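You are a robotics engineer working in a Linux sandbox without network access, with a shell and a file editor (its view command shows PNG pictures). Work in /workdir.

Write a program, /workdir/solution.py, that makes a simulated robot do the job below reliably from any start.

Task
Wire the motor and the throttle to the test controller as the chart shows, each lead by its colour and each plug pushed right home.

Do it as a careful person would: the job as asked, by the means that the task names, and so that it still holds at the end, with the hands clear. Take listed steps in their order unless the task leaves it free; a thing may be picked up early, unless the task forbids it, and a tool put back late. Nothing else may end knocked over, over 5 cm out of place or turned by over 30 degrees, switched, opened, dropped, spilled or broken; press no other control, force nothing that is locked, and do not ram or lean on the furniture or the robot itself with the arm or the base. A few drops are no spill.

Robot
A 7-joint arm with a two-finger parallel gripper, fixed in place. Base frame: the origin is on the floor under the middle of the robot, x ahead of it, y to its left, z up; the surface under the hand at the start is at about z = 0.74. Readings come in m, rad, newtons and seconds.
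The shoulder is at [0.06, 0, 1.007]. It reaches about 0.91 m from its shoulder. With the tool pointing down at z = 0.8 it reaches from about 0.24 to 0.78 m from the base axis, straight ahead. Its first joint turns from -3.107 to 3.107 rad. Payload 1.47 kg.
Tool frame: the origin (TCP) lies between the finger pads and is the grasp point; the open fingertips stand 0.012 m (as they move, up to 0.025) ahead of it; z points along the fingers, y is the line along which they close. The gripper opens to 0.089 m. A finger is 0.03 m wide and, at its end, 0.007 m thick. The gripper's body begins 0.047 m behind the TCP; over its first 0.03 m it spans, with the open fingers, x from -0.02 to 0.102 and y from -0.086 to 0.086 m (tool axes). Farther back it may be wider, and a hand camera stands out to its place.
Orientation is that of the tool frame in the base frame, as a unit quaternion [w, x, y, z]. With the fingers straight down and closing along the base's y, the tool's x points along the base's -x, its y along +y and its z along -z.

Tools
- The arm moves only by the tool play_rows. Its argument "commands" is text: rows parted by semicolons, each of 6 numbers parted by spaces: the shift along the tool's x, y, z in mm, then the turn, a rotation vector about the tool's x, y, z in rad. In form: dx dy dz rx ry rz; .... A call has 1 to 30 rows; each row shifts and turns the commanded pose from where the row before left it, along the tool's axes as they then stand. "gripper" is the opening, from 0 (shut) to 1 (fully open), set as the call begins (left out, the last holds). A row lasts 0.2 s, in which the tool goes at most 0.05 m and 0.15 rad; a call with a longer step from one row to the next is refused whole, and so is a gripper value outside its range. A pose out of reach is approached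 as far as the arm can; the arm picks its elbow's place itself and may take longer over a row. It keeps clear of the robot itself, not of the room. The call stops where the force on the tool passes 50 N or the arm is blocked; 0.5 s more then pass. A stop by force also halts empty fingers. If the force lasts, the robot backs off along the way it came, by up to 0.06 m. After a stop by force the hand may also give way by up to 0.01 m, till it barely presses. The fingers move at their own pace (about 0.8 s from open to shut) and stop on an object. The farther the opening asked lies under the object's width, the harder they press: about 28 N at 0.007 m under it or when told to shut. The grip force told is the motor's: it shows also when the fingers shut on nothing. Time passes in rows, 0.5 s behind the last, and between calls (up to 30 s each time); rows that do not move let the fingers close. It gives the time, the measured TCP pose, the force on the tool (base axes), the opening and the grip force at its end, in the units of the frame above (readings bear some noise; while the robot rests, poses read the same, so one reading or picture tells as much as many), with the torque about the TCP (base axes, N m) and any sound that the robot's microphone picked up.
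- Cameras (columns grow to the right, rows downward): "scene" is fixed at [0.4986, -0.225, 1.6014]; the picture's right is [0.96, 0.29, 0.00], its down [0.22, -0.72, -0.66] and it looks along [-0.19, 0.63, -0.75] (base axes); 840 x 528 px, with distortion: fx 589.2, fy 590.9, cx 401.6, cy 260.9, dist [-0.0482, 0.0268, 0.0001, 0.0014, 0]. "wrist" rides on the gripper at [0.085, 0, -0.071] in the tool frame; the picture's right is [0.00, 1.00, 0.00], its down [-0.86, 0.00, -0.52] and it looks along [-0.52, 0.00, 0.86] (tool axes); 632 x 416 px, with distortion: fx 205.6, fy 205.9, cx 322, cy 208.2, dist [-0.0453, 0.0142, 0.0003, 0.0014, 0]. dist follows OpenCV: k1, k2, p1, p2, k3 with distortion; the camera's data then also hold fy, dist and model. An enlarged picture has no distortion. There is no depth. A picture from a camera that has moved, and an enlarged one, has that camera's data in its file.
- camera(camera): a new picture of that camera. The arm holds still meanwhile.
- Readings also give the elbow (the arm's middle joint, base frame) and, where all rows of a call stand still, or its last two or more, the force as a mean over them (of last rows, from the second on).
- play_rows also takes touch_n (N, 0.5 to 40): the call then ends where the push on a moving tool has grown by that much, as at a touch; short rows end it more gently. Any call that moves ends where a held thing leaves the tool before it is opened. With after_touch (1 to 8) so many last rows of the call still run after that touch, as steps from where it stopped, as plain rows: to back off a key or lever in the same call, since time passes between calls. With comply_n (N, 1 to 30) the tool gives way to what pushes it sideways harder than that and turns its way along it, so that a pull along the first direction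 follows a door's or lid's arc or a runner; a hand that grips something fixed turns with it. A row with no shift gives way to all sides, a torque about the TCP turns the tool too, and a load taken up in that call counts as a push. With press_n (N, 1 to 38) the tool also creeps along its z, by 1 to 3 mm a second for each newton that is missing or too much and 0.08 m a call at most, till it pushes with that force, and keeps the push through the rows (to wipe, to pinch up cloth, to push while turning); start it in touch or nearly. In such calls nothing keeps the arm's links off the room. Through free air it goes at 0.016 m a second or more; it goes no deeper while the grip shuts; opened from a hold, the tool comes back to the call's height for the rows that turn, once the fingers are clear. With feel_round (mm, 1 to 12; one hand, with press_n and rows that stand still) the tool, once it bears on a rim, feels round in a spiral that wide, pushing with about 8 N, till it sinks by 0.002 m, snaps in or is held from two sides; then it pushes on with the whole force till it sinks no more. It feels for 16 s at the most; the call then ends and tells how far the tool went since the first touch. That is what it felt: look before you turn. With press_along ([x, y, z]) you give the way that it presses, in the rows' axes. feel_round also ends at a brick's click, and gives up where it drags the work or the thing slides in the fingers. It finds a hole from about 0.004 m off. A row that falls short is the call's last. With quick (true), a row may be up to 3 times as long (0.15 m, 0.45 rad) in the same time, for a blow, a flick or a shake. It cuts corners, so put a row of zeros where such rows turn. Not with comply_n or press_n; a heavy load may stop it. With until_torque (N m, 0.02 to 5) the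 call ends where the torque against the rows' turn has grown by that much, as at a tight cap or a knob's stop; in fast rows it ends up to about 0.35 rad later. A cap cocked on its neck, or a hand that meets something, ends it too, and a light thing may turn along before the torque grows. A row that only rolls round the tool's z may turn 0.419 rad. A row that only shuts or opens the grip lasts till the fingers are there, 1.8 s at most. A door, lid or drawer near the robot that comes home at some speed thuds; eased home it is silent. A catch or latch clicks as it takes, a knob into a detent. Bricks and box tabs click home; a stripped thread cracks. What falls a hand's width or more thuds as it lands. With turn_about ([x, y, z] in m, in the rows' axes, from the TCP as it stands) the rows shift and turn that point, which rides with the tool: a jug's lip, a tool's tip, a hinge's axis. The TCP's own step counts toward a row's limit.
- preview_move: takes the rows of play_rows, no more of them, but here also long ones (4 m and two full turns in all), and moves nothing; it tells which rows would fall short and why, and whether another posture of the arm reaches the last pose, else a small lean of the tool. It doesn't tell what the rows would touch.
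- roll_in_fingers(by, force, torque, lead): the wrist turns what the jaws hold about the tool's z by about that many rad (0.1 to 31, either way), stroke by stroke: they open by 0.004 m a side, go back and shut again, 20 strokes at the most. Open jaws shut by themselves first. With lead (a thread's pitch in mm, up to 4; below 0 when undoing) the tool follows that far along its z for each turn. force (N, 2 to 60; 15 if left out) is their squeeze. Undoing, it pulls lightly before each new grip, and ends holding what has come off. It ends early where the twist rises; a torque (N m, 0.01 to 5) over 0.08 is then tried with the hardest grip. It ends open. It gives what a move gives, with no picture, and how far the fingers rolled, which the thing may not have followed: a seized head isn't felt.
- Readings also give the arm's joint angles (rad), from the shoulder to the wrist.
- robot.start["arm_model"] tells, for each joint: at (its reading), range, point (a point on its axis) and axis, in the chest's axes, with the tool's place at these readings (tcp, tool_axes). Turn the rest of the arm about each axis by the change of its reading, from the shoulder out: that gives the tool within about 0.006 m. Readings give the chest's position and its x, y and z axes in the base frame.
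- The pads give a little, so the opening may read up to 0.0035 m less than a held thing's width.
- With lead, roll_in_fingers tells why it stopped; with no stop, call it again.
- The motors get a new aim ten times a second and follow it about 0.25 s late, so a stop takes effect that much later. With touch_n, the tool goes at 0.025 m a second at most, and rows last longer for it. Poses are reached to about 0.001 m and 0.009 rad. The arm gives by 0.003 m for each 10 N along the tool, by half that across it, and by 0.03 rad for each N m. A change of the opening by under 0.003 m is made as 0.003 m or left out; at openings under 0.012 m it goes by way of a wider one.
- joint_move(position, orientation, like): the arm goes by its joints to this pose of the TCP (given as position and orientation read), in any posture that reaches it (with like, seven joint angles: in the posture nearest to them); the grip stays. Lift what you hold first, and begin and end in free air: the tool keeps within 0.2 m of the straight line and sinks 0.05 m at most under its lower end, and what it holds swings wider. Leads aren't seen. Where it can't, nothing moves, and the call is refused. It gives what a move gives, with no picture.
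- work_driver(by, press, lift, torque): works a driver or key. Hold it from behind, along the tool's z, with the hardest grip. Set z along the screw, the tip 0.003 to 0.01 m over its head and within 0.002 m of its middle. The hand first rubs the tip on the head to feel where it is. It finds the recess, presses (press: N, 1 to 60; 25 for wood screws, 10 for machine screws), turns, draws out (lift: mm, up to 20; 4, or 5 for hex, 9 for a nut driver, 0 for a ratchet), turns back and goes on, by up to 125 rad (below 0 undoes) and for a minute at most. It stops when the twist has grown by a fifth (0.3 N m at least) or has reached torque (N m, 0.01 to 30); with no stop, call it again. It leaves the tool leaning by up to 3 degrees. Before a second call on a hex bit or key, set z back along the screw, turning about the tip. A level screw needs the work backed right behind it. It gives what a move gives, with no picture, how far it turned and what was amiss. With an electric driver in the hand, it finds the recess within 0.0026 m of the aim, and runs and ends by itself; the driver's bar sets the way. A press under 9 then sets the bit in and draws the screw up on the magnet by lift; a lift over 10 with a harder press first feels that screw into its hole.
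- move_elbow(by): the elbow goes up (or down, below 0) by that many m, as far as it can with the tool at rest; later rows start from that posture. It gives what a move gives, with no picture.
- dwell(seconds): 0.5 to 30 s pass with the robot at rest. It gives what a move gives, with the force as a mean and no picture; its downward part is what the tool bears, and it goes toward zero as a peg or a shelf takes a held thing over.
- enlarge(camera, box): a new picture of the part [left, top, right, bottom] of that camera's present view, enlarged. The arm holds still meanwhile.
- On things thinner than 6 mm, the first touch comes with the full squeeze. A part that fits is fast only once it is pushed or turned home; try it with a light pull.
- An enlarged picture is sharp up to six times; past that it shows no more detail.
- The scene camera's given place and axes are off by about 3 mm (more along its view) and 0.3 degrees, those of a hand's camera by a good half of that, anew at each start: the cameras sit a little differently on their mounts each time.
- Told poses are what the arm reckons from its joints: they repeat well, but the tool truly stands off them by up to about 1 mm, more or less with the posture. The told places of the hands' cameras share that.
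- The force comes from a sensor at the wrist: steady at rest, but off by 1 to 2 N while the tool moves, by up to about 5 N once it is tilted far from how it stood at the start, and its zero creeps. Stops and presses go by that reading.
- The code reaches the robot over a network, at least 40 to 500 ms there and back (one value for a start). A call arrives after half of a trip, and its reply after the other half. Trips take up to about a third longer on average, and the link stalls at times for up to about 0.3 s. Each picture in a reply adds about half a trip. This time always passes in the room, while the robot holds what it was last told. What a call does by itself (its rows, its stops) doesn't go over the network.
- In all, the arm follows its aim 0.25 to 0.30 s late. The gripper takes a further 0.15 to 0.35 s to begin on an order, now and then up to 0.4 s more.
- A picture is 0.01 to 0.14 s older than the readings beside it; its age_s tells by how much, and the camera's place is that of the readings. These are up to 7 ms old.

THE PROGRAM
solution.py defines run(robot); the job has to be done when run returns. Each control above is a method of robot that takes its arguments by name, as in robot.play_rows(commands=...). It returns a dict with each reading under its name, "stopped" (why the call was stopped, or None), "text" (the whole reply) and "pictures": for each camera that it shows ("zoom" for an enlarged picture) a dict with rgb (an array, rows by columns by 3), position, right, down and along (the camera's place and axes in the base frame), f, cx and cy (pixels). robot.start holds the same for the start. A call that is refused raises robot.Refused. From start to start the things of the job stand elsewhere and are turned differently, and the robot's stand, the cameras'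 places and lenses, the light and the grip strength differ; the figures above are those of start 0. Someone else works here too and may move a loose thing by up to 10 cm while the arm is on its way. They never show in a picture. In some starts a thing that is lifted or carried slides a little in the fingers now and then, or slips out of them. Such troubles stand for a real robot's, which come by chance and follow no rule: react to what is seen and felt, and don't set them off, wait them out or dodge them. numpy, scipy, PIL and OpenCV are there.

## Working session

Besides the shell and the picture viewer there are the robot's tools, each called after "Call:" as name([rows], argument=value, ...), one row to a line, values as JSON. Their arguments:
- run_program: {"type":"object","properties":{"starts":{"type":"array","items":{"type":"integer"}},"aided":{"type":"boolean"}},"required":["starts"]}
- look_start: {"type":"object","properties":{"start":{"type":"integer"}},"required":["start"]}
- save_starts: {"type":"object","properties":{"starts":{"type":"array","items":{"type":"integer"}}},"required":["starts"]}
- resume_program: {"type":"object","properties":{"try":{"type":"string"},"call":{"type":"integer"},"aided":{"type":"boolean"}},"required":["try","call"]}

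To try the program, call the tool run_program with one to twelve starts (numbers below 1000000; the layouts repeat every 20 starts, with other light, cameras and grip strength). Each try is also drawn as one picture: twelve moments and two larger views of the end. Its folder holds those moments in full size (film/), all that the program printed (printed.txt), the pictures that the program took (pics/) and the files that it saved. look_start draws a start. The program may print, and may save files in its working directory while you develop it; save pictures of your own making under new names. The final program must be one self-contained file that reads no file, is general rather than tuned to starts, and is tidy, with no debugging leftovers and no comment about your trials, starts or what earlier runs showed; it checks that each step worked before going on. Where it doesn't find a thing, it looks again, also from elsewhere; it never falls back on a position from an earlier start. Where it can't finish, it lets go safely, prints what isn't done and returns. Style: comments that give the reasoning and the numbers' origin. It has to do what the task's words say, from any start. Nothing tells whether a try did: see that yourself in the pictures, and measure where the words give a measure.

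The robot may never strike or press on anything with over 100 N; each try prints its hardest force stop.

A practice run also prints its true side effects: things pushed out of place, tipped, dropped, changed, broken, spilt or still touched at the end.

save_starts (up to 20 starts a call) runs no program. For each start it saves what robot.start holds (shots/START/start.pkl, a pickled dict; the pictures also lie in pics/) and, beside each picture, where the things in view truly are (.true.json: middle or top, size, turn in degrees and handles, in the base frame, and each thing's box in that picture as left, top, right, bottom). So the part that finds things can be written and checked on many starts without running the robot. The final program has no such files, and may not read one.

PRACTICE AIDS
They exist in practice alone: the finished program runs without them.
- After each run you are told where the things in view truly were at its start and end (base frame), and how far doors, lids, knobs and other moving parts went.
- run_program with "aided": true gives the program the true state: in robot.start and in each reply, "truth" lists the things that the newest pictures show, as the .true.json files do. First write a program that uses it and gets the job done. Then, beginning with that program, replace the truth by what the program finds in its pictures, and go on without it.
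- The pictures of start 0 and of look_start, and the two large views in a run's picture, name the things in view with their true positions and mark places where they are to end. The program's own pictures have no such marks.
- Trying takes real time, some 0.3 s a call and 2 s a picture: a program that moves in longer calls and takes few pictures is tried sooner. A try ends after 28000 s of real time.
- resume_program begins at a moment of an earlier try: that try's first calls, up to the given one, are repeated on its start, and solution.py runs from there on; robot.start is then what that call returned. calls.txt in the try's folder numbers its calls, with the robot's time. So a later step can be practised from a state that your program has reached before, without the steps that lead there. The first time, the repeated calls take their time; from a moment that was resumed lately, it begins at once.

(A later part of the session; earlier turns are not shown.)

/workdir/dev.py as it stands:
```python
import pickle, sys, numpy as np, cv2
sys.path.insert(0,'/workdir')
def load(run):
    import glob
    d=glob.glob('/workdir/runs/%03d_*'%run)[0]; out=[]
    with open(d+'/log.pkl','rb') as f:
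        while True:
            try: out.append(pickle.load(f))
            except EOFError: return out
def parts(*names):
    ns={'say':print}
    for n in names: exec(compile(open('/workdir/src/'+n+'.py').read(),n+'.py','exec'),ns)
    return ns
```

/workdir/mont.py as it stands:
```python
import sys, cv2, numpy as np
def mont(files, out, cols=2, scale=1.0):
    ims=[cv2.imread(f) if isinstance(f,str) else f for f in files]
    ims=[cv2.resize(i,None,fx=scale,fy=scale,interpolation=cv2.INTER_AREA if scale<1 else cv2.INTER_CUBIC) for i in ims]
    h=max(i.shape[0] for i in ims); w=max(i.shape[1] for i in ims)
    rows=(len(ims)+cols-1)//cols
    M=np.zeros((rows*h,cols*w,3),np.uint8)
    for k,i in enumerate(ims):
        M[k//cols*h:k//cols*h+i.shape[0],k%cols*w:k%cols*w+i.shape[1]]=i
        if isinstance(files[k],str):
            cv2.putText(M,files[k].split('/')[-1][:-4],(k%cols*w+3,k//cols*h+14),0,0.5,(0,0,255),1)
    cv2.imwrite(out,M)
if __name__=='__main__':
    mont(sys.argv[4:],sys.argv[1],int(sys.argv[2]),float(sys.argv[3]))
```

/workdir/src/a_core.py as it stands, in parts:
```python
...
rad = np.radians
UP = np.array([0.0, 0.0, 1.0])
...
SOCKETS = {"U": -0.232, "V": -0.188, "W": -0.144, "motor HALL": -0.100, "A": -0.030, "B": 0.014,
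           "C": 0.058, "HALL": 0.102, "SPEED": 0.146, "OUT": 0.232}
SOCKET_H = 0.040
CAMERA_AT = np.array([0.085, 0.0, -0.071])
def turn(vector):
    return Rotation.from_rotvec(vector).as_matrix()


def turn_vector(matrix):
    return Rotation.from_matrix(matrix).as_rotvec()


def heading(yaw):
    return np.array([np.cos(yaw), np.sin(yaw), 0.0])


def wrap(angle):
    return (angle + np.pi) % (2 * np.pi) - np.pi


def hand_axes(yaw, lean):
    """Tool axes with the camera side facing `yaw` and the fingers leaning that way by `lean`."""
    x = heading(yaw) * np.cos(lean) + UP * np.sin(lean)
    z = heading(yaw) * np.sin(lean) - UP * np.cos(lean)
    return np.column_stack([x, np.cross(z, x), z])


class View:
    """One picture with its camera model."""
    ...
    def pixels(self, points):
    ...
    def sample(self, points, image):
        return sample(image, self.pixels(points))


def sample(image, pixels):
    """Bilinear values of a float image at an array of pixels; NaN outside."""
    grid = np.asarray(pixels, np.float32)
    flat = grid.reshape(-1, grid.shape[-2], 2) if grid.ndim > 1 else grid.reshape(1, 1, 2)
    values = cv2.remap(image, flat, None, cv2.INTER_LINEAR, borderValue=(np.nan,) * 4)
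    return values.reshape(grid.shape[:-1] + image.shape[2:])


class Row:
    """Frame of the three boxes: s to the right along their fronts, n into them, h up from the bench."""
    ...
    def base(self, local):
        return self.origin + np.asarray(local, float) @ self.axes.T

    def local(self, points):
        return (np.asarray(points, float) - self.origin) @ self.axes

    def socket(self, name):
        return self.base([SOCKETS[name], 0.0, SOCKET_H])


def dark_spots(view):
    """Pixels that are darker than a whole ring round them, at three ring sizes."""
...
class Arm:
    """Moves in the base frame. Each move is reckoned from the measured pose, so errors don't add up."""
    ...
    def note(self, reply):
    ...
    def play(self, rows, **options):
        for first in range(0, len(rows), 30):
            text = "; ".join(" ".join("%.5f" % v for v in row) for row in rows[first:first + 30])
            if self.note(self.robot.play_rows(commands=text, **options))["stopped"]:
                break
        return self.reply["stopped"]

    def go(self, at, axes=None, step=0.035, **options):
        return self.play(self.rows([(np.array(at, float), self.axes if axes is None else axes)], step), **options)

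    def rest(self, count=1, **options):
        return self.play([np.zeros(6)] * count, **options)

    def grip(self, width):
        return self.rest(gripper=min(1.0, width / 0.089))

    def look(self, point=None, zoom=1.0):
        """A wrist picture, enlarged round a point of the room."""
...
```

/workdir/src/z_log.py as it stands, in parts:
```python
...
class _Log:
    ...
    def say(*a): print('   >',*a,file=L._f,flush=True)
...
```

```bash
cd /workdir; sed -i 's/^SOCKETS = .*/SOCKETS = {"U": -0.233, "V": -0.189, "W": -0.145, "motor HALL": -0.101, "A": -0.030, "B": 0.014,/; s/"OUT": 0.232}/"OUT": 0.233}/' src/a_core.py; python3 tmp/ba.py 2>/dev/null | grep -E "origin|^ ?\[\[?[ -]" ; cat > tmp/wh.py <<'EOF'
from dev import *
globals().update(parts('a_core'))
log=pickle.load(open('runs/004_start5/log.pkl','rb'))
v=View(log[-1][1]['pictures']['zoom']); row=Row([0.5255,0.4089,0.74],rad(45))
# align the scene camera on the holes
im=cv2.resize(v.rgb,None,fx=2,fy=2,interpolation=cv2.INTER_CUBIC)
sp,_=dark_spots(v); pred=v.pixels(np.array([row.socket(n) for n in SOCKETS])); d,i=cKDTree(sp).query(pred); off=np.median(sp[i]-pred,0); print(off,(sp[i]-pred).round(1))
def draw(v,im,off,k):
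    t=np.linspace(0,2*np.pi,60)
    for r,h,c in ((0.066,0.150,(255,0,0)),(0.066,0.115,(0,255,0)),(0.045,0.156,(255,255,0)),(0.004,0.178,(0,255,255))):
        for p in (v.pixels(row.base(np.c_[-0.167+r*np.cos(t),0.08+r*np.sin(t),t*0+h]))+off+0.5)*k: cv2.circle(im,(int(p[0]),int(p[1])),1,c,-1)
draw(v,im,off,2)
c=((v.pixels(row.base([-0.167,0.08,0.13]))+off)*2).astype(int); a=im[max(0,c[1]-220):c[1]+220,max(0,c[0]-300):c[0]+300]
L=load(5) 
import glob
f=open('runs/005_start5/log.pkl','rb'); log=[]
try:
    while True: log.append(pickle.load(f))
except EOFError: pass
v=View(log[-2][2]['pictures']['wrist']); im=cv2.resize(v.rgb,None,fx=3,fy=3,interpolation=cv2.INTER_CUBIC); draw(v,im,0,3)
c=(v.pixels(row.base([-0.167,0.08,0.13]))*3).astype(int); b=im[c[1]-220:c[1]+220,c[0]-300:c[0]+300]
from mont import mont
mont([a[:,:,::-1],b[:,:,::-1]],'tmp/a.png',2)
EOF
python3 tmp/wh.py
```

```text
31 origin [0.5244 0.4081 0.7414] 45.0 cam [-0.76  0.91 -1.52] [-0.13  0.41  0.34] rms [0.411 0.186]
31 origin [0.5244 0.4076 0.7425] 45.45 cam [-2.01  0.56 -1.86] [-0.11  0.67  0.54] rms [0.22  0.173]
[[ 2.38  0.67 -0.25 -0.27 -0.15 -0.6  -0.36 -0.45 -0.5  -0.41]
 [-1.55 -1.21  0.04  3.    0.59  0.29  0.43 -0.36  0.02 -1.16]
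 [ 2.99  2.35  0.92 -2.13 -0.33 -0.15 -0.91 -0.25 -1.34 -1.03]]
9 origin [0.5254 0.409  0.7401] 44.97 cam [ 1.45 -0.2  -0.42] [ 0.   -0.18 -0.02] rms [0.098 0.177]
14 origin [0.5244 0.4078 0.7406] 44.97 cam [ 1.    1.27 -0.97] [-0.13 -0.07  0.11] rms [0.106 0.141]
38 origin [0.3823 0.4802 0.7368] 45.03 cam [ 1.68 -0.49  4.44] [-0.32  0.08  0.15] rms [0.248 0.342]
38 origin [0.3824 0.4802 0.7366] 45.07 cam [ 1.64 -0.72  4.28] [-0.41  0.08  0.16] rms [0.171 0.371]
[[-0.1  -0.14 -0.2  -0.09  0.03  0.14  0.05 -0.    0.09  0.24]
 [ 0.05  0.05 -0.24  0.31  0.04  0.2  -0.35 -0.26 -0.14  0.35]
 [ 0.39  0.11  0.4  -0.35 -0.14 -0.28  0.27  0.14  0.03 -0.56]]
14 origin [0.3814 0.482  0.7426] 45.05 cam [ 0.02  0.53 -0.46] [-0.    0.02  0.1 ] rms [0.295 0.073]
20 origin [0.383  0.4793 0.7353] 45.05 cam [2.4  0.12 6.69] [0.03 0.14 0.21] rms [0.257 0.086]
[-7.94630468  9.55685349] [[ -7.9  -7.8]
 [ -7.9 -10.3]
 [  8.5  -4.7]
 [ -7.6  11.8]
 [ -8.1  11.7]
 [ -8.4  10.8]
 [ -8.1  11.4]
 [  3.5  -8.8]
 [ -8.   10. ]
 [ -8.6   9.2]]
```

View /workdir/tmp/a.png

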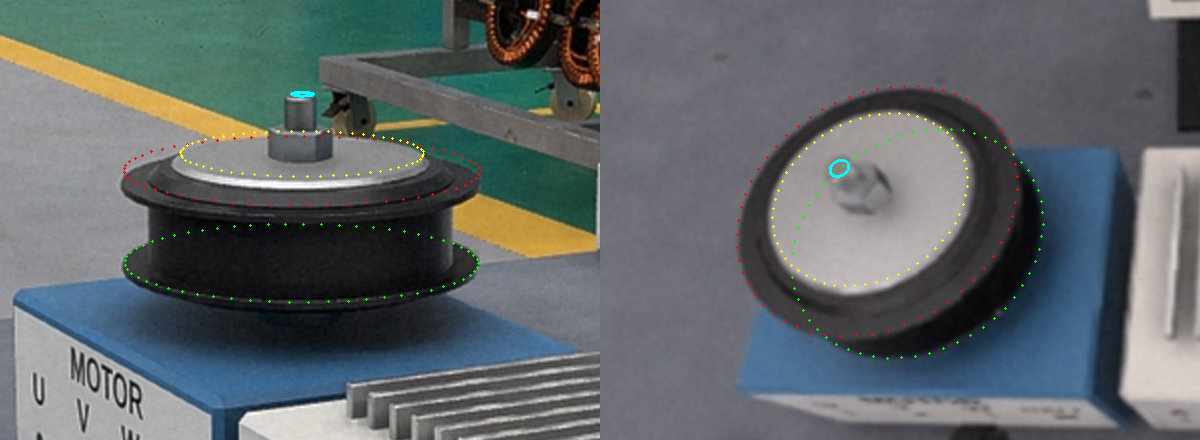

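```bash
cd /workdir
cat > tmp/e2.py <<'EOF'
def run(robot):
    arm=Arm(robot)
    row=Row([0.5246,0.4080,0.74],rad(45))
    az=np.arctan2(arm.at[1],arm.at[0]-0.06)
    d=(az-row.yaw)-arm.joints[6]; n=int(np.ceil(abs(d)/0.4))
    arm.play([np.r_[0,0,0,0,0,d/n]]*n)
    def station(s,n,h,yaw,lean):
        R=hand_axes(row.yaw+rad(yaw),rad(lean)); arm.go(row.base([s,n,h])-R@CAMERA_AT,R); arm.rest()
    def settle(p,R):
        for k in range(3):
            arm.go(p,R)
            if np.linalg.norm(arm.at-p)<0.0003: break
    station(0,-0.12,0.2,0,20); arm.look(arm.at+arm.axes@[0.005,0,0.015],3); arm.grip(0.03); arm.look(arm.at+arm.axes@[0.005,0,0.02],6)
    for col,side,name,lean,pin,mode in [('yellow',0,'U',23,10,'step'),('yellow',1,'A',12,10,'feel'),('white',0,'motor HALL',23,13,'step'),('white',1,'HALL',12,13,'feel'),('red',0,'SPEED',15,14,'step')]:
        arm.grip(0.089); station(0,-0.1,0.33,0,10); tr=robot.camera(camera='wrist')['truth']
        tr=tr['things'] if isinstance(tr,dict) else tr
        c=[t for t in tr if t['name']==col+' plug' and t['centre'][2]<0.76]
        c.sort(key=lambda t:row.local(t['centre'])[0]); t=c[0]; say(t)
        yaw=row.yaw+wrap(2*(rad(t['yaw']+90)-row.yaw))/2; dd=heading(yaw); P=np.array(t['centre'])-dd*(pin-8)/2000
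        L=rad(lean); R=hand_axes(yaw,L); G=P+dd*(0.015-0.003-0.016*np.cos(L)-0.0255*np.sin(L)); G[2]=0.74+0.0255*np.cos(L)+0.016*np.sin(L)
        arm.go(G+UP*0.05,R,gripper=0.3); arm.rest(); arm.look(P,3)
        settle(G+UP*0.006,R); arm.go(G-UP*0.004,R,step=0.002,touch_n=2)
        arm.go(arm.at+UP*0.001); arm.grip(0); 
        off=arm.axes.T@(P-arm.at); say('off',off)
        arm.go(arm.at+UP*0.05); arm.rest(); arm.look(arm.at+arm.axes@off,5)
        R=hand_axes(row.yaw,L); home=row.socket(name)-row.normal*0.015-R@off
        arm.go(home-row.normal*0.08+UP*0.02,R); arm.rest(); arm.look(arm.at+arm.axes@off,5)
        settle(home-row.normal*(pin/1000+0.003),R)
        def rep(tag): say(tag,'depth %.1f'%(pin+(arm.at-home)@row.normal*1000),'lat',(row.axes.T@(arm.at-home)*1000)[[0,2]].round(1),'F',(row.axes.T@arm.force).round(1))
        along=list(R.T@row.normal)
        if mode=='step':
            for k in range(30):
                arm.play([np.r_[arm.axes.T@row.normal*1.0,0,0,0]]); rep('step')
                if -arm.force@row.normal>38: break
        else:
            arm.go(arm.at+UP*0.0015+row.axes[:,0]*0.001)
            arm.go(arm.at+row.normal*0.008,step=0.001,touch_n=3); rep('touch')
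            arm.rest(2,press_n=36,feel_round=4,press_along=along); rep('feel')
        arm.look(arm.at+arm.axes@off,3)
        arm.play([np.r_[arm.axes.T@row.normal*-1.0,0,0,0]]*3); rep('relax')
        arm.grip(0.026); arm.go(arm.at+UP*0.03); arm.go(arm.at+UP*0.02-row.normal*0.045); arm.rest(); arm.look(row.socket(name)-row.normal*0.01,5)
        arm.go(arm.at+UP*0.05)
    station(0,-0.1,0.33,0,10); arm.look()
EOF
cat src/a_core.py tmp/e2.py src/z_log.py > solution.py
```

```text
(no output)
```

Call:
run_program(starts=[5], aided=true)

```text
start 5: the program ran to its end; ended at 369 s after 253 calls; force stops 0; side effects: none; picture: runs/006_start5/film.png
truly, at the start (base frame, m): yellow lead middle [0.285, 0.357, 0.743]; yellow plug middle [0.341, 0.467, 0.747], turned -46.0 degrees; yellow plug middle [0.397, 0.41, 0.747], turned -46.0 degrees; green lead middle [0.162, 0.544, 0.743]; green plug middle [0.263, 0.616, 0.747], turned -73.0 degrees; green plug middle [0.286, 0.54, 0.747], turned -73.0 degrees; blue lead middle [0.381, 0.227, 0.743]; blue plug middle [0.456, 0.325, 0.747], turned -56.0 degrees; blue plug middle [0.501, 0.258, 0.747], turned -56.0 degrees; white lead middle [0.49, 0.194, 0.743]; white plug middle [0.591, 0.273, 0.747], turned -75.0 degrees; white plug middle [0.612, 0.196, 0.747], turned -75.0 degrees; red lead middle [0.647, 0.078, 0.743]; red plug middle [0.739, 0.164, 0.747], turned -66.0 degrees; red plug middle [0.772, 0.091, 0.747], turned -66.0 degrees
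truly, at the end (base frame, m): yellow lead middle [0.345, 0.417, 0.759]; yellow plug middle [0.35, 0.564, 0.78], turned -45.0 degrees; yellow plug middle [0.493, 0.42, 0.78], turned -45.0 degrees; green lead middle [0.162, 0.544, 0.743]; green plug middle [0.263, 0.616, 0.747], turned -73.0 degrees; green plug middle [0.286, 0.54, 0.747], turned -73.0 degrees; blue lead middle [0.381, 0.227, 0.743]; blue plug middle [0.456, 0.325, 0.747], turned -56.0 degrees; blue plug middle [0.501, 0.258, 0.747], turned -56.0 degrees; white lead middle [0.442, 0.32, 0.762]; white plug middle [0.444, 0.471, 0.78], turned -45.0 degrees; white plug middle [0.588, 0.328, 0.78], turned -45.0 degrees; red lead middle [0.606, 0.143, 0.751]; red plug middle [0.619, 0.297, 0.78], turned -45.0 degrees; red plug middle [0.77, 0.093, 0.747], turned -86.0 degrees
```

```bash
cd /workdir; grep -E "^   > (step|touch|feel|relax|off)|touch_n|feel_round|click|sound" runs/006_start5/out.txt | sed -E "s/ J=\[[^]]*\]//; s/'press_along.*\]\}/}/; s/; the commanded pose now.*got//; s/ T=\[[^]]*\]//" | cut -c1-330 | awk '{ if ($2=="step") {printf "%s/%s ", $4, $(NF-1)} else print }'; P=runs/006_start5/pics;  L=($(ls $P/*zoom.png)); python3 mont.py tmp/a.png 4 0.66 ${L[0]} ${L[1]} ${L[2]} ${L[3]} ${L[5]} ${L[6]} ${L[8]} ${L[10]} ${L[13]} ${L[16]} ${L[23]} $(ls $P/*wrist.png | tail -1)
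```

```text
#17 t=27.2 {'commands': '5 rows', 'touch_n': 2} p=[0.3312, 0.4579, 0.768] F=[0.7, 0.7, 0.6] w=0.0271 g=0.0 stopped in row 5: the force on the tool changed by as much as was asked (1.9s)
   > off [0.00290303 0.00044756 0.02485788]
-2.1/0. -0.6/1. -0.7/1.1 0.8/0.5 1.4/-1. 1.6/-1.7 2.2/-2.6 2.5/-3.1 3.2/-5.4 3.3/-7.2 4.2/-7.6 4.3/-9. 5.1/-11.5 5.3/-13. 5.6/-14. 5.7/-14.8 7.7/-13.6 8.6/-13.3 9.5/-13.5 10.1/-14.5 10.2/-18.2 10.2/8. 10.3/-19.9 10.4/-22.9 10.5/-24.5 10.7/-27.8 10.9/-29.8 10.9/-29.6 11.1/-31.6 12.0/-32.    > relax depth 12.0 lat [ 0.5 -0.8] F [  6.6 -26.5  10.6]
#75 t=106.5 {'commands': '6 rows', 'touch_n': 2} p=[0.3871, 0.407, 0.7665] F=[0.4, 0.2, 0.5] w=0.0264 g=0.0 stopped in row 6: the force on the tool changed by as much as was asked (1.5s)
   > off [0.00460987 0.00049697 0.02216364]
#88 t=125.5 {'commands': '8 rows', 'touch_n': 3} p=[0.4813, 0.4072, 0.8008] F=[1.2, 0.5, -3.1] w=0.0149 g=27.4 stopped in row 8: the force on the tool changed by as much as was asked (4.3s)
   > touch depth 2.9 lat [0.4 0.1] F [ 0.5  1.2 -3.1]
#89 t=132.9 {'commands': '2 rows', 'press_n': 36, 'feel_round': 4, } p=[0.4872, 0.4123, 0.8013] F=[0.5, 0.2, -1.4] w=0.0149 g=28.2 mean force: [-6.5, -6.08, 0.68] | the tool went since the first touch: [0.0049, 0.0038, 0.0004] | heard: snap | stopped in row 2: it sank and bears again, or is held from two sides; the commanded pos
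   > feel depth 10.7 lat [1.  0.6] F [ 0.2  0.5 -1.4]
   > relax depth 10.6 lat [1.  0.5] F [ 0.1  5.8 -2.1]
#108 t=162.6 {'commands': '6 rows', 'touch_n': 2} p=[0.5762, 0.2694, 0.7677] F=[0.5, 0.6, 0.4] w=0.0269 g=0.0 stopped in row 6: the force on the tool changed by as much as was asked (1.7s)
   > off [ 0.00321515 -0.00015372  0.024992  ]
-2.8/0.7 -1.7/0.6 -0.6/1.1 0.2/0.8 1.5/1.1 1.4/1. 2.8/1.1 3.1/0. 4.2/-2.4 5.7/-3.3 5.7/-3.2 6.9/-3.4 7.5/-4.7 7.6/-5.5 8.2/1. 8.3/-7.7 9.3/-8.8 10.2/-8.1 10.8/-11. 12.2/2. 13.2/3. 13.2/3. 13.9/-11.5 13.9/-13.2 14.0/-16.4 14.0/-18.5 14.1/-21.6 14.2/-23.4 14.3/-25.1 14.3/-26.7    > relax depth 14.3 lat [-0.1 -0.2] F [  0.7 -21.1   7.5]
#168 t=244.4 {'commands': '5 rows', 'touch_n': 2} p=[0.5972, 0.203, 0.7663] F=[0.4, 0.0, 0.5] w=0.0271 g=0.0 stopped in row 5: the force on the tool changed by as much as was asked (1.6s)
   > off [0.00469842 0.00012681 0.02205421]
#181 t=263.4 {'commands': '8 rows', 'touch_n': 3} p=[0.5715, 0.3102, 0.8012] F=[-0.1, 0.9, -0.2] w=0.0149 g=27.6 stopped in row 7: the force on the tool changed by as much as was asked (6.7s)
   > touch depth 1.2 lat [0.4 0.6] F [-0.7  0.6 -0.2]
#182 t=269.3 {'commands': '2 rows', 'press_n': 36, 'feel_round': 4, } p=[0.5855, 0.3245, 0.8007] F=[-2.9, -1.9, 1.1] w=0.0151 g=27.3 mean force: [-13.67, -12.14, 3.0] | the tool went since the first touch: [0.0122, 0.0119, -0.0003] | heard: snap | stopped in row 2: it sank and bears again, or is held from two sides; the commande
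   > feel depth 21.2 lat [0.2 0.1] F [-0.7 -3.4  1.1]
   > relax depth 21.1 lat [ 0.1 -0.1] F [ 0.8  4.6 -2.4]
#201 t=299.9 {'commands': '5 rows', 'touch_n': 2} p=[0.7268, 0.158, 0.7667] F=[0.7, 0.5, 0.8] w=0.0269 g=0.0 stopped in row 5: the force on the tool changed by as much as was asked (1.7s)
   > off [ 0.00476021 -0.00036455  0.02258627]
-1.9/0. -1.1/0. 0.3/0.8 0.8/0.9 1.8/-0.4 1.8/-2. 1.9/-4.5 4.4/-3. 4.8/-5.4 5.2/-6.4 5.6/-7.4 8.0/-5.7 8.4/-7.8 8.4/4. 8.7/-10. 9.1/6. 9.2/-13.3 9.9/7. 10.4/-17.9 10.4/-19.1 11.0/9. 13.8/-17.5 14.7/-16.5 15.1/-19. 15.2/-22.1 15.3/-24.5 15.3/11. 15.3/-26.9 15.5/-28.4 15.8/-31.    > relax depth 15.7 lat [-0.7  0. ] F [ -4.7 -23.    9.9]
```

View /workdir/tmp/a.png

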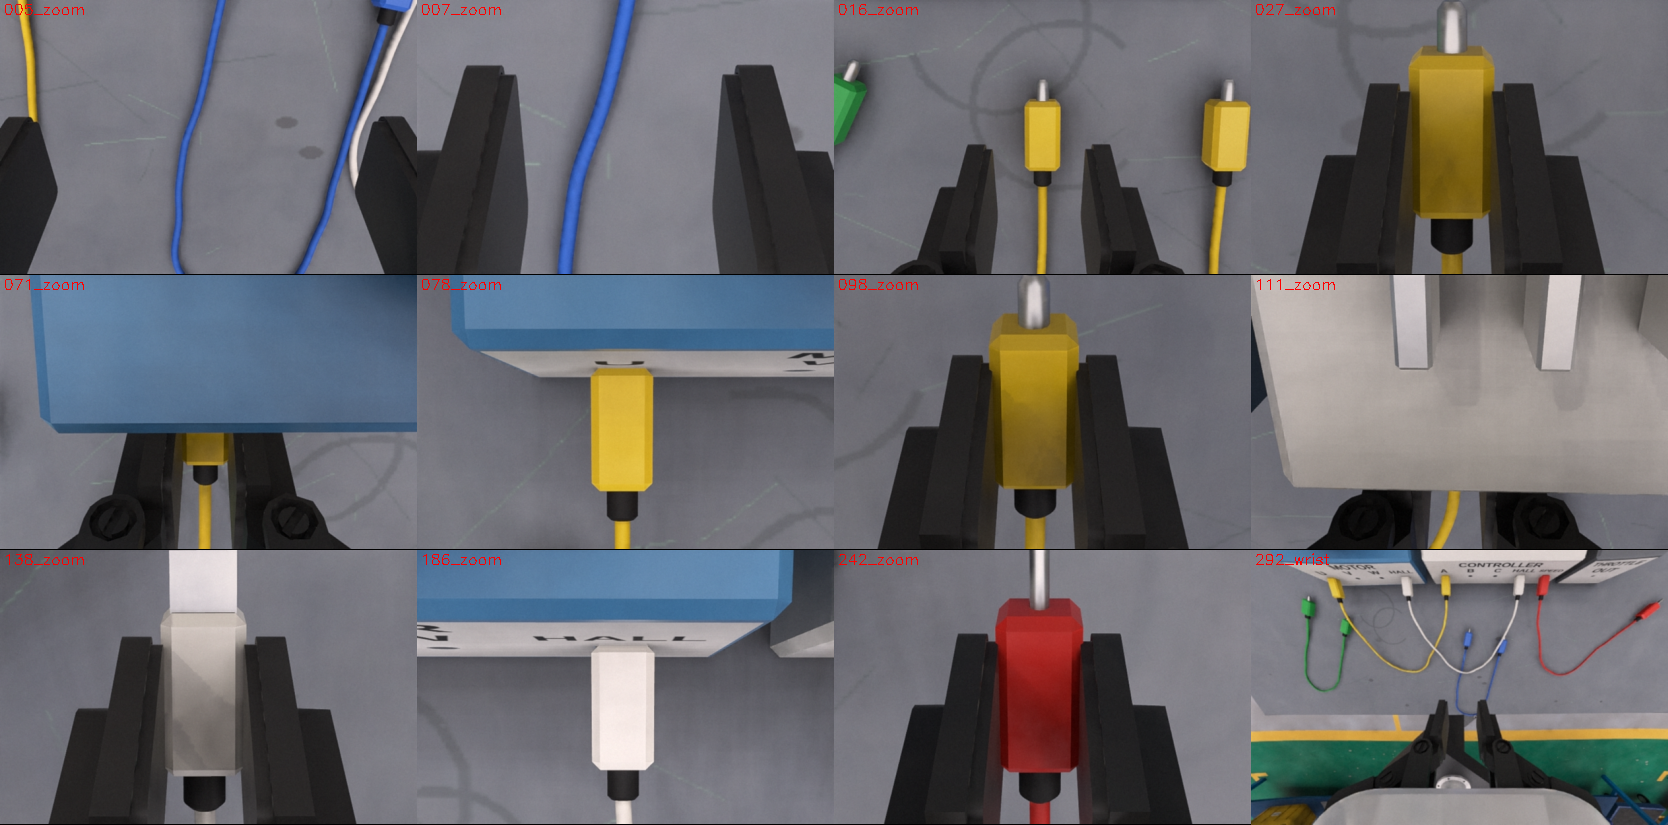

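```bash
cd /workdir; grep -A1 -E "heard" runs/006_start5/out.txt | sed -E "s/ J=\[[^]]*\]//; s/'press_along.*\]\}/}/; s/ T=\[[^]]*\]//" | cut -c1-200; python3 - <<'EOF'
from dev import *
L=load(6)
for n,k,o in L:
    if isinstance(o,dict) and 'heard' in o['text']: print({a:b for a,b in o.items() if a not in ('text','truth','pictures') and a not in ('position','orientation','joint angles','elbow','chest position','chest axes')}); 
print(sum(float(l.rsplit('(',1)[1].split('s)')[0]) for l in open('runs/006_start5/out.txt') if l.rstrip().endswith('s)')))
EOF
P=runs/006_start5/pics;  L=($(ls $P/*zoom.png)); python3 mont.py tmp/a.png 5 0.5 ${L[17]} ${L[18]} ${L[19]} ${L[20]} ${L[21]}
```

```text
#45 t=63.4 {'commands': '1 rows'} p=[0.3394, 0.5525, 0.8018] F=[-6.9, -11.9, 5.6] w=0.0149 g=28.0 heard: snap (1.9s)
   > step depth 8.6 lat [0.3 0.1] F [  3.5 -13.3   5.6]
--
#89 t=132.9 {'commands': '2 rows', 'press_n': 36, 'feel_round': 4, } p=[0.4872, 0.4123, 0.8013] F=[0.5, 0.2, -1.4] w=0.0149 g=28.2 mean force: [-6.5, -6.08, 0.68] | the tool went since the first touch
   > feel depth 10.7 lat [1.  0.6] F [ 0.2  0.5 -1.4]
--
#140 t=204.7 {'commands': '1 rows'} p=[0.4342, 0.4595, 0.8014] F=[-7.6, -8.0, 3.0] w=0.0149 g=28.2 heard: snap (2.0s)
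   > step depth 13.2 lat [ 0.5 -0.3] F [  0.3 -11.    3. ]
--
#182 t=269.3 {'commands': '2 rows', 'press_n': 36, 'feel_round': 4, } p=[0.5855, 0.3245, 0.8007] F=[-2.9, -1.9, 1.1] w=0.0151 g=27.3 mean force: [-13.67, -12.14, 3.0] | the tool went since the first t
   > feel depth 21.2 lat [0.2 0.1] F [-0.7 -3.4  1.1]
--
#234 t=343.0 {'commands': '1 rows'} p=[0.6096, 0.2867, 0.8009] F=[-15.4, -9.4, 7.5] w=0.0151 g=27.5 heard: snap (1.7s)
   > step depth 13.8 lat [-0.5  0.3] F [ -4.2 -17.5   7.5]
{'stopped': None, 'time_s': 63.4, 'wrist_force': [-6.9, -11.9, 5.6], 'torque': [-0.28, 0.15, -0.11], 'grip_width': 0.0149, 'grasp_force': 28.0, "joints allow a turn about the tool's z of": [3.316, -4.189], 'heard': 'snap'}
{'stopped': 'stopped in row 2: it sank and bears again, or is held from two sides; the commanded pose is now the measured one', 'time_s': 132.9, 'wrist_force': [0.5, 0.2, -1.4], 'mean force': [-6.5, -6.08, 0.68], 'torque': [-0.1, 0.11, 0.01], 'grip_width': 0.0149, 'grasp_force': 28.2, "joints allow a turn about the tool's z of": [3.665, -3.665], 'the tool went since the first touch': [0.0049, 0.0038, 0.0004], 'heard': 'snap', 'stopped in row 2': 'it sank and bears again, or is held from two sides; the commanded pose is now the measured one'}
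{'stopped': None, 'time_s': 204.7, 'wrist_force': [-7.6, -8.0, 3.0], 'torque': [-0.24, 0.21, 0.0], 'grip_width': 0.0149, 'grasp_force': 28.2, "joints allow a turn about the tool's z of": [3.665, -4.014], 'heard': 'snap'}
{'stopped': 'stopped in row 2: it sank and bears again, or is held from two sides; the commanded pose is now the measured one', 'time_s': 269.3, 'wrist_force': [-2.9, -1.9, 1.1], 'mean force': [-13.67, -12.14, 3.0], 'torque': [0.01, 0.05, 0.02], 'grip_width': 0.0151, 'grasp_force': 27.3, "joints allow a turn about the tool's z of": [3.665, -3.316], 'the tool went since the first touch': [0.0122, 0.0119, -0.0003], 'heard': 'snap', 'stopped in row 2': 'it sank and bears again, or is held from two sides; the commanded pose is now the measured one'}
{'stopped': None, 'time_s': 343.0, 'wrist_force': [-15.4, -9.4, 7.5], 'torque': [-0.02, 0.19, 0.17], 'grip_width': 0.0151, 'grasp_force': 27.5, "joints allow a turn about the tool's z of": [4.014, -3.316], 'heard': 'snap'}
423.8
```

View /workdir/tmp/a.png

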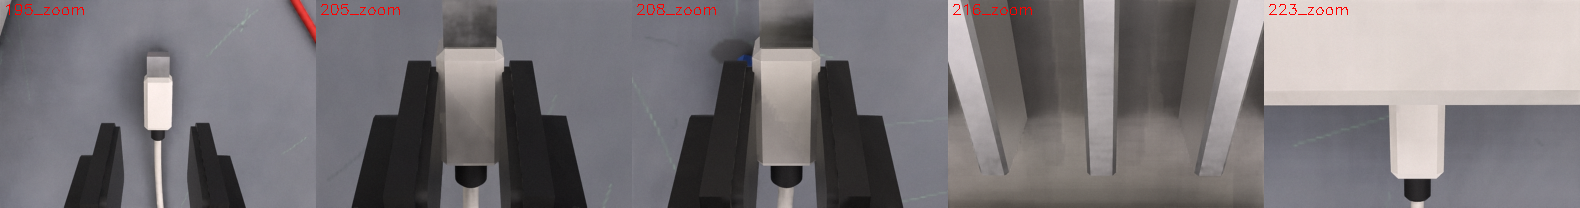

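```bash
cd /workdir
cat > tmp/col.py <<'EOF'
from dev import *
import json
globals().update(parts('a_core'))
rows=pickle.load(open('tmp/rows.pkl','rb'))
st={}
for s in range(20):
    d=pickle.load(open(f'shots/{s}/start.pkl','rb')); v=View(d['pictures']['wrist']); im=v.rgb.astype(np.float32)
    T=[t for t in json.load(open(f'shots/{s}/pics/000_wrist.true.json'))['things'] if 'plug' in t['name']]
    for t in T:
        c=np.array(t['centre']); uv=v.pixels(c)
        if np.linalg.norm(c-v.at)>0.5 or uv[1]>230 or uv[1]<15: continue
        a=np.linspace(0,6.28,40); ring=v.sample(c+0.035*np.c_[np.cos(a),np.sin(a),0*a],im); g=np.nanmedian(ring,0)
        p=v.sample(np.array([c+[0,0,0.006]]),im)[0]
        st.setdefault(t['name'],[]).append(np.r_[p/g,g])
for k,a in st.items():
    a=np.array(a); print(k,len(a),'ratio',np.percentile(a[:,:3],[10,50,90],axis=0).round(2).tolist())
a=np.vstack(list(st.values()))[:,3:]; print(np.percentile(a,[0,10,50,90,100],axis=0).round())
EOF
python3 tmp/col.py
```

```text
yellow plug 23 ratio [[1.57, 1.55, 0.54], [1.88, 1.66, 0.58], [2.04, 1.73, 0.76]]
green plug 10 ratio [[0.52, 1.35, 0.64], [0.6, 1.38, 0.7], [0.64, 1.52, 0.74]]
blue plug 21 ratio [[0.57, 0.91, 1.52], [0.66, 0.96, 1.6], [0.7, 1.01, 1.66]]
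white plug 15 ratio [[1.81, 1.82, 1.74], [1.96, 1.9, 1.79], [2.02, 1.97, 1.85]]
red plug 4 ratio [[1.72, 0.47, 0.4], [1.75, 0.56, 0.5], [1.78, 0.62, 0.58]]
[[103. 106. 106.]
 [116. 114. 117.]
 [128. 127. 133.]
 [144. 146. 152.]
 [174. 176. 182.]]
```

```bash
cd /workdir; cat > src/b_fit.py <<'EOF'


# Plug frame: origin in the middle of the body, x toward the pin, z up as it sits in its socket.
BODY = np.array([0.015, 0.0075, 0.007])
CHAMFER = 0.002
BOOT = 0.008
PIN = {"yellow": 0.010, "green": 0.010, "blue": 0.010, "white": 0.013, "red": 0.014}
# Each lead's colour as a multiple of the bench's grey.
TINT = {"yellow": (1.88, 1.66, 0.55), "green": (0.50, 1.38, 0.65), "blue": (0.55, 0.93, 1.60),
        "red": (1.75, 0.50, 0.45)}


def body_edges(half=BODY, chamfer=CHAMFER):
    """The chamfered body's edges cut into short pieces: their ends, and the two faces that meet there."""
    signs = np.array(np.meshgrid([-1, 1], [-1, 1], [-1, 1])).reshape(3, -1).T
    corners = np.vstack([signs * (half - chamfer * (1 - axis)) for axis in np.eye(3)])
    normals = [n for n in np.array(np.meshgrid([-1, 0, 1], [-1, 0, 1], [-1, 0, 1])).reshape(3, -1).T if n.any()]
    faces = [set(np.nonzero(corners @ n > (corners @ n).max() - 1e-9)[0]) for n in normals]
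    ends, meeting = [], []
    for i, first in enumerate(faces):
        for j, second in enumerate(faces[:i]):
            if len(first & second) == 2:
                a, b = corners[sorted(first & second)]
                cuts = np.linspace(0, 1, 1 + int(max(1, round(np.linalg.norm(b - a) / 0.004))))
                for t0, t1 in zip(cuts, cuts[1:]):
                    ends.append([a + (b - a) * t0, a + (b - a) * t1])
                    meeting.append([normals[i] / np.linalg.norm(normals[i]), normals[j] / np.linalg.norm(normals[j])])
    return np.array(ends), np.array(meeting)


EDGE_ENDS, EDGE_FACES = body_edges()


def ramp(value, low, high):
    return np.clip((value - low) / (high - low), 0, 1).astype(np.float32)


def colour_maps(ratio):
    """For an image divided by the bench's grey: how much each pixel belongs to each coloured lead."""
    level = ratio.mean(-1)
    chroma = ratio - level[..., None]
    size = np.linalg.norm(chroma, axis=-1) + 1e-6
    vivid = ramp(size / np.maximum(level, 0.55), 0.14, 0.42)
    maps = {}
    for name, tint in TINT.items():
        hue = np.array(tint) - np.mean(tint)
        maps[name] = vivid * ramp(chroma @ (hue / np.linalg.norm(hue)) / size, 0.86, 0.92)
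    return maps


class Plug:
    """A plug's colour and pose (in the base frame, or in the tool frame while it is held)."""

    def __init__(self, colour, at, axes):
        self.colour, self.at, self.axes = colour, np.array(at, float), np.array(axes, float)
        self.support = 0.0

    @classmethod
    def lying(cls, colour, at, yaw):
        return cls(colour, at, turn(UP * yaw))

    @property
    def yaw(self):
        return np.arctan2(self.axes[1, 0], self.axes[0, 0])

    def points(self, local):
        return self.at + np.asarray(local, float) @ self.axes.T

    def moved(self, change):
        """Shifted along, and turned about, its own axes."""
        return Plug(self.colour, self.points(change[:3]), self.axes @ turn(change[3:]))

    def seen_from(self, at, axes):
        return Plug(self.colour, (self.at - at) @ axes, axes.T @ self.axes)

    def carried_by(self, at, axes):
        return Plug(self.colour, at + axes @ self.at, axes @ self.axes)

    def edges(self, eye):
        """Visible edge pieces in the plug frame, and which of them form the outline."""
        sight = (eye - self.at) @ self.axes - EDGE_ENDS.mean(1)
        facing = np.einsum("efk,ek->ef", EDGE_FACES, sight / np.linalg.norm(sight, axis=1, keepdims=True)) > 0.06
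        shown = facing.any(1)
        return EDGE_ENDS[shown], ~facing[shown].all(1)


def across(ends):
    """Unit normals of pixel segments."""
    along = ends[..., 1, :] - ends[..., 0, :]
    return along[..., ::-1] * [1, -1] / (np.linalg.norm(along, axis=-1, keepdims=True) + 1e-9)


def edge_profiles(image, ends, normals, offsets):
    """Image values across pixel segments, averaged along each: (segment, offset[, channel])."""
    on_line = ends[:, :1] + np.linspace(0.15, 0.85, 9)[:, None] * (ends[:, 1:] - ends[:, :1])
    return sample(image, on_line[:, :, None] + offsets[:, None] * normals[:, None, None]).mean(1)


def peaks(strength, offsets):
    """Place (to a fraction of a step) and height of each row's maximum; height 0 if it lies at an end."""
    strength = np.nan_to_num(strength)
    best = strength.argmax(1)
    inner = np.clip(best, 1, len(offsets) - 2)
    a, b, c = (strength[np.arange(len(best)), inner + k] for k in (-1, 0, 1))
    fraction = np.clip(0.5 * (a - c) / np.minimum(a - 2 * b + c, -1e-9), -1, 1)
    return offsets[inner] + fraction * (offsets[1] - offsets[0]), np.where(best == inner, b, 0)


def edge_image(view):
    return cv2.GaussianBlur(np.log(view.rgb.astype(np.float32) + 30), (0, 0), 0.8)


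def pixels_per_metre(view, point):
    return view.f[0] / ((point - view.at) @ view.axes[:, 2])


def search_plug(view, guesses, own):
    """Score poses: edges should lie on steps in the picture, the outline should enclose the lead's colour."""
    scale = pixels_per_metre(view, guesses[0].at)
    image = cv2.GaussianBlur(edge_image(view), (0, 0), 0.0002 * scale)
    scores = []
    for plug in guesses:
        local, outline = plug.edges(view.at)
        ends = view.pixels(plug.points(local))
        middle, normals = ends.mean(1), across(ends)
        normals *= np.sign(np.sum(normals * (middle - view.pixels(plug.at)), 1))[:, None]
        length = np.linalg.norm(ends[:, 1] - ends[:, 0], axis=1)
        sides = np.array([middle - normals * 0.0005 * scale, middle + normals * 0.0005 * scale])
        step = np.nan_to_num(np.linalg.norm(np.diff(sample(image, sides), axis=0)[0], axis=1))
        inside = np.nan_to_num(-np.diff(sample(own, sides[:, outline]), axis=0)[0])
        scores.append(np.average(step / (step + 0.15), weights=length) + np.average(inside, weights=length[outline]))
    return np.array(scores)


def refine_plug(view, plug, spread):
    """Pull the model's edges onto the picture's. `spread` is how far each of the six freedoms may stray."""
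    image, scale = edge_image(view), pixels_per_metre(view, plug.at)
    change, spread = np.zeros(6), np.array(spread, float)
    for reach in (0.0010, 0.0008, 0.0006, 0.0005, 0.0004):
        now = plug.moved(change)
        local = now.edges(view.at)[0]
        ends = view.pixels(now.points(local))
        normals, offsets = across(ends), np.linspace(-1, 1, 21) * max(reach * scale, 2.0)
        slope = np.gradient(edge_profiles(image, ends, normals, offsets), offsets, axis=1)
        shift, height = peaks(np.linalg.norm(slope, axis=2), offsets)
        length = np.minimum(np.linalg.norm(ends[:, 1] - ends[:, 0], axis=1) / scale / 0.004, 1)
        weight = np.sqrt(length) * height / (height + 0.03)
        target = ends.mean(1) + shift[:, None] * normals
        noise = max(0.00008 * scale, 0.4)

        def misses(trial):
            return np.sum((view.pixels(plug.moved(trial).points(local.mean(1))) - target) * normals, 1) / noise

        for _ in range(4):
            miss = misses(change)
            slopes = np.column_stack([(misses(change + 0.01 * unit) - miss) / 0.01 for unit in np.diag(spread)])
            trust = weight ** 2 / (1 + (miss * 0.0004 / reach / 1.5) ** 2)
            system = slopes.T @ (slopes * trust[:, None]) + np.eye(6)
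            change = change - spread * np.linalg.solve(system, slopes.T @ (trust * miss) + change / spread)
    result = plug.moved(change)
    result.support = np.sum(length * (abs(misses(change)) < 2) * (height > 0.008)) / length.sum()
    return result


def own_colour(view, colour, grey):
    ratio = cv2.GaussianBlur(view.rgb.astype(np.float32), (0, 0), 1.0) / grey
    if colour != "white":
        return colour_maps(ratio)[colour]
    # Even in the hand's shadow the white plastic is a little warmer than the bench.
    level = ratio.mean(2)
    warm = (ratio[..., 0] - ratio[..., 2]) / (level + 0.1)
    return np.maximum(ramp(level, 1.15, 1.45), ramp(warm, 0.03, 0.08) * ramp(level, 0.5, 0.7)) * ramp(abs(warm), 0.4, 0.25)


def fit_plug(view, guess, grey, grids, spread):
    """Best pose near `guess`. Each of `grids` lists trial values for some freedoms, tried round the best so far."""
    own = own_colour(view, guess.colour, grey)
    best = [guess]
    for grid in grids:
        changes = np.array(np.meshgrid(*[grid.get(k, [0.0]) for k in range(6)])).reshape(6, -1).T
        trials = [plug.moved(change) for plug in best for change in changes]
        best = [trials[k] for k in np.argsort(-search_plug(view, trials, own))[:3]]
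    fits = [refine_plug(view, plug, spread) for plug in best]
    scores = search_plug(view, fits, own) + [plug.support for plug in fits]
    result = fits[int(np.argmax(scores))]
    face = result.points([[x, y, 0] for x in np.linspace(-0.011, 0.011, 8) for y in (-0.004, 0, 0.004)])
    result.filled = float(np.nan_to_num(view.sample(face, own)).mean())
    return result


def steps(reach, step):
    return np.arange(-round(reach / step), round(reach / step) + 1) * step
EOF
cat > tmp/t1.py <<'EOF'
from dev import *
import time
from mont import mont
globals().update(ns:=parts('a_core','b_fit'))
L=load(6)
class R: start=L[0][2]
arm=Arm(R); k=0; ims=[]
cols=['yellow']*2+['white']*2+['red']; leans=[23,12,23,12,15]
for n,kw,o in L[1:]:
    if n=='play_rows': arm.note(o)
    if n=='enlarge':
        k+=1; j=k-3
        if j<0 or j%5 not in (1,2): continue
        v=View(o['pictures']['zoom']); col=cols[j//5]; lean=rad(leans[j//5])
        grey=np.median(v.rgb[:60].reshape(-1,3),0)
        A=hand_axes(0,lean); fwd=0.016*np.cos(lean)+0.0255*np.sin(lean); dn=0.0255*np.cos(lean)+0.016*np.sin(lean)
        nom=Plug(col,[fwd-0.012,0,-dn+0.006],np.eye(3)).seen_from(np.zeros(3),A).carried_by(arm.at,arm.axes)
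        t=time.time()
        p=fit_plug(v,nom,grey,[{0:steps(0.009,0.001),2:steps(0.009,0.003),4:steps(0.7,0.14)},{0:steps(0.001,0.0005),1:steps(0.002,0.0005),2:steps(0.002,0.002),4:steps(0.07,0.07)}],[0.003,0.001,0.003,0.02,0.1,0.02])
        d=p.seen_from(nom.at,nom.axes)
        print(col,(d.at*1000).round(2),np.degrees(turn_vector(d.axes)).round(2),round(p.support,2),round(p.filled,2),round(time.time()-t,1))
        if j%5==1:
            im=cv2.resize(v.rgb,None,fx=2,fy=2,interpolation=cv2.INTER_CUBIC)
            for a in (v.pixels(p.points(p.edges(v.at)[0].mean(1)))*2+0.5): cv2.circle(im,(int(round(a[0])),int(round(a[1]))),2,(0,255,255),-1)
            c=int(v.pixels(p.at)[0]*2); ims.append(im[50:720,c-170:c+170,::-1])
mont(ims,'tmp/a.png',5)
EOF
python3 tmp/t1.py
```

```text
yellow [2.15 0.53 3.07] [-0.17 15.79  0.14] 0.57 1.0 0.8
yellow [2.52 0.64 3.59] [ 0.17 42.43  1.91] 0.49 1.0 0.8
yellow [-4.26 -0.18 -8.42] [ 0.21 30.85  1.9 ] 0.43 1.0 0.7
yellow [3.88 0.59 1.95] [-0.26 18.57 -0.02] 0.5 1.0 0.8
white [ 3.75  0.46 12.24] [ -0.11 -20.92   0.36] 0.43 1.0 1.2
white [1.74 0.43 3.74] [-0.07 15.93  0.65] 0.53 1.0 1.0
white [-2.1   1.69 -0.71] [  1.43 -17.5    1.06] 0.54 1.0 1.2
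white [ -8.91   1.92 -14.13] [ 0.57  5.04 -0.01] 0.59 1.0 0.9
red [-1.02  1.04 -2.46] [ 0.19  4.63 -0.49] 0.46 1.0 0.8
red [1.28 0.62 1.52] [-0.06  0.16 -0.12] 0.67 1.0 0.8
```

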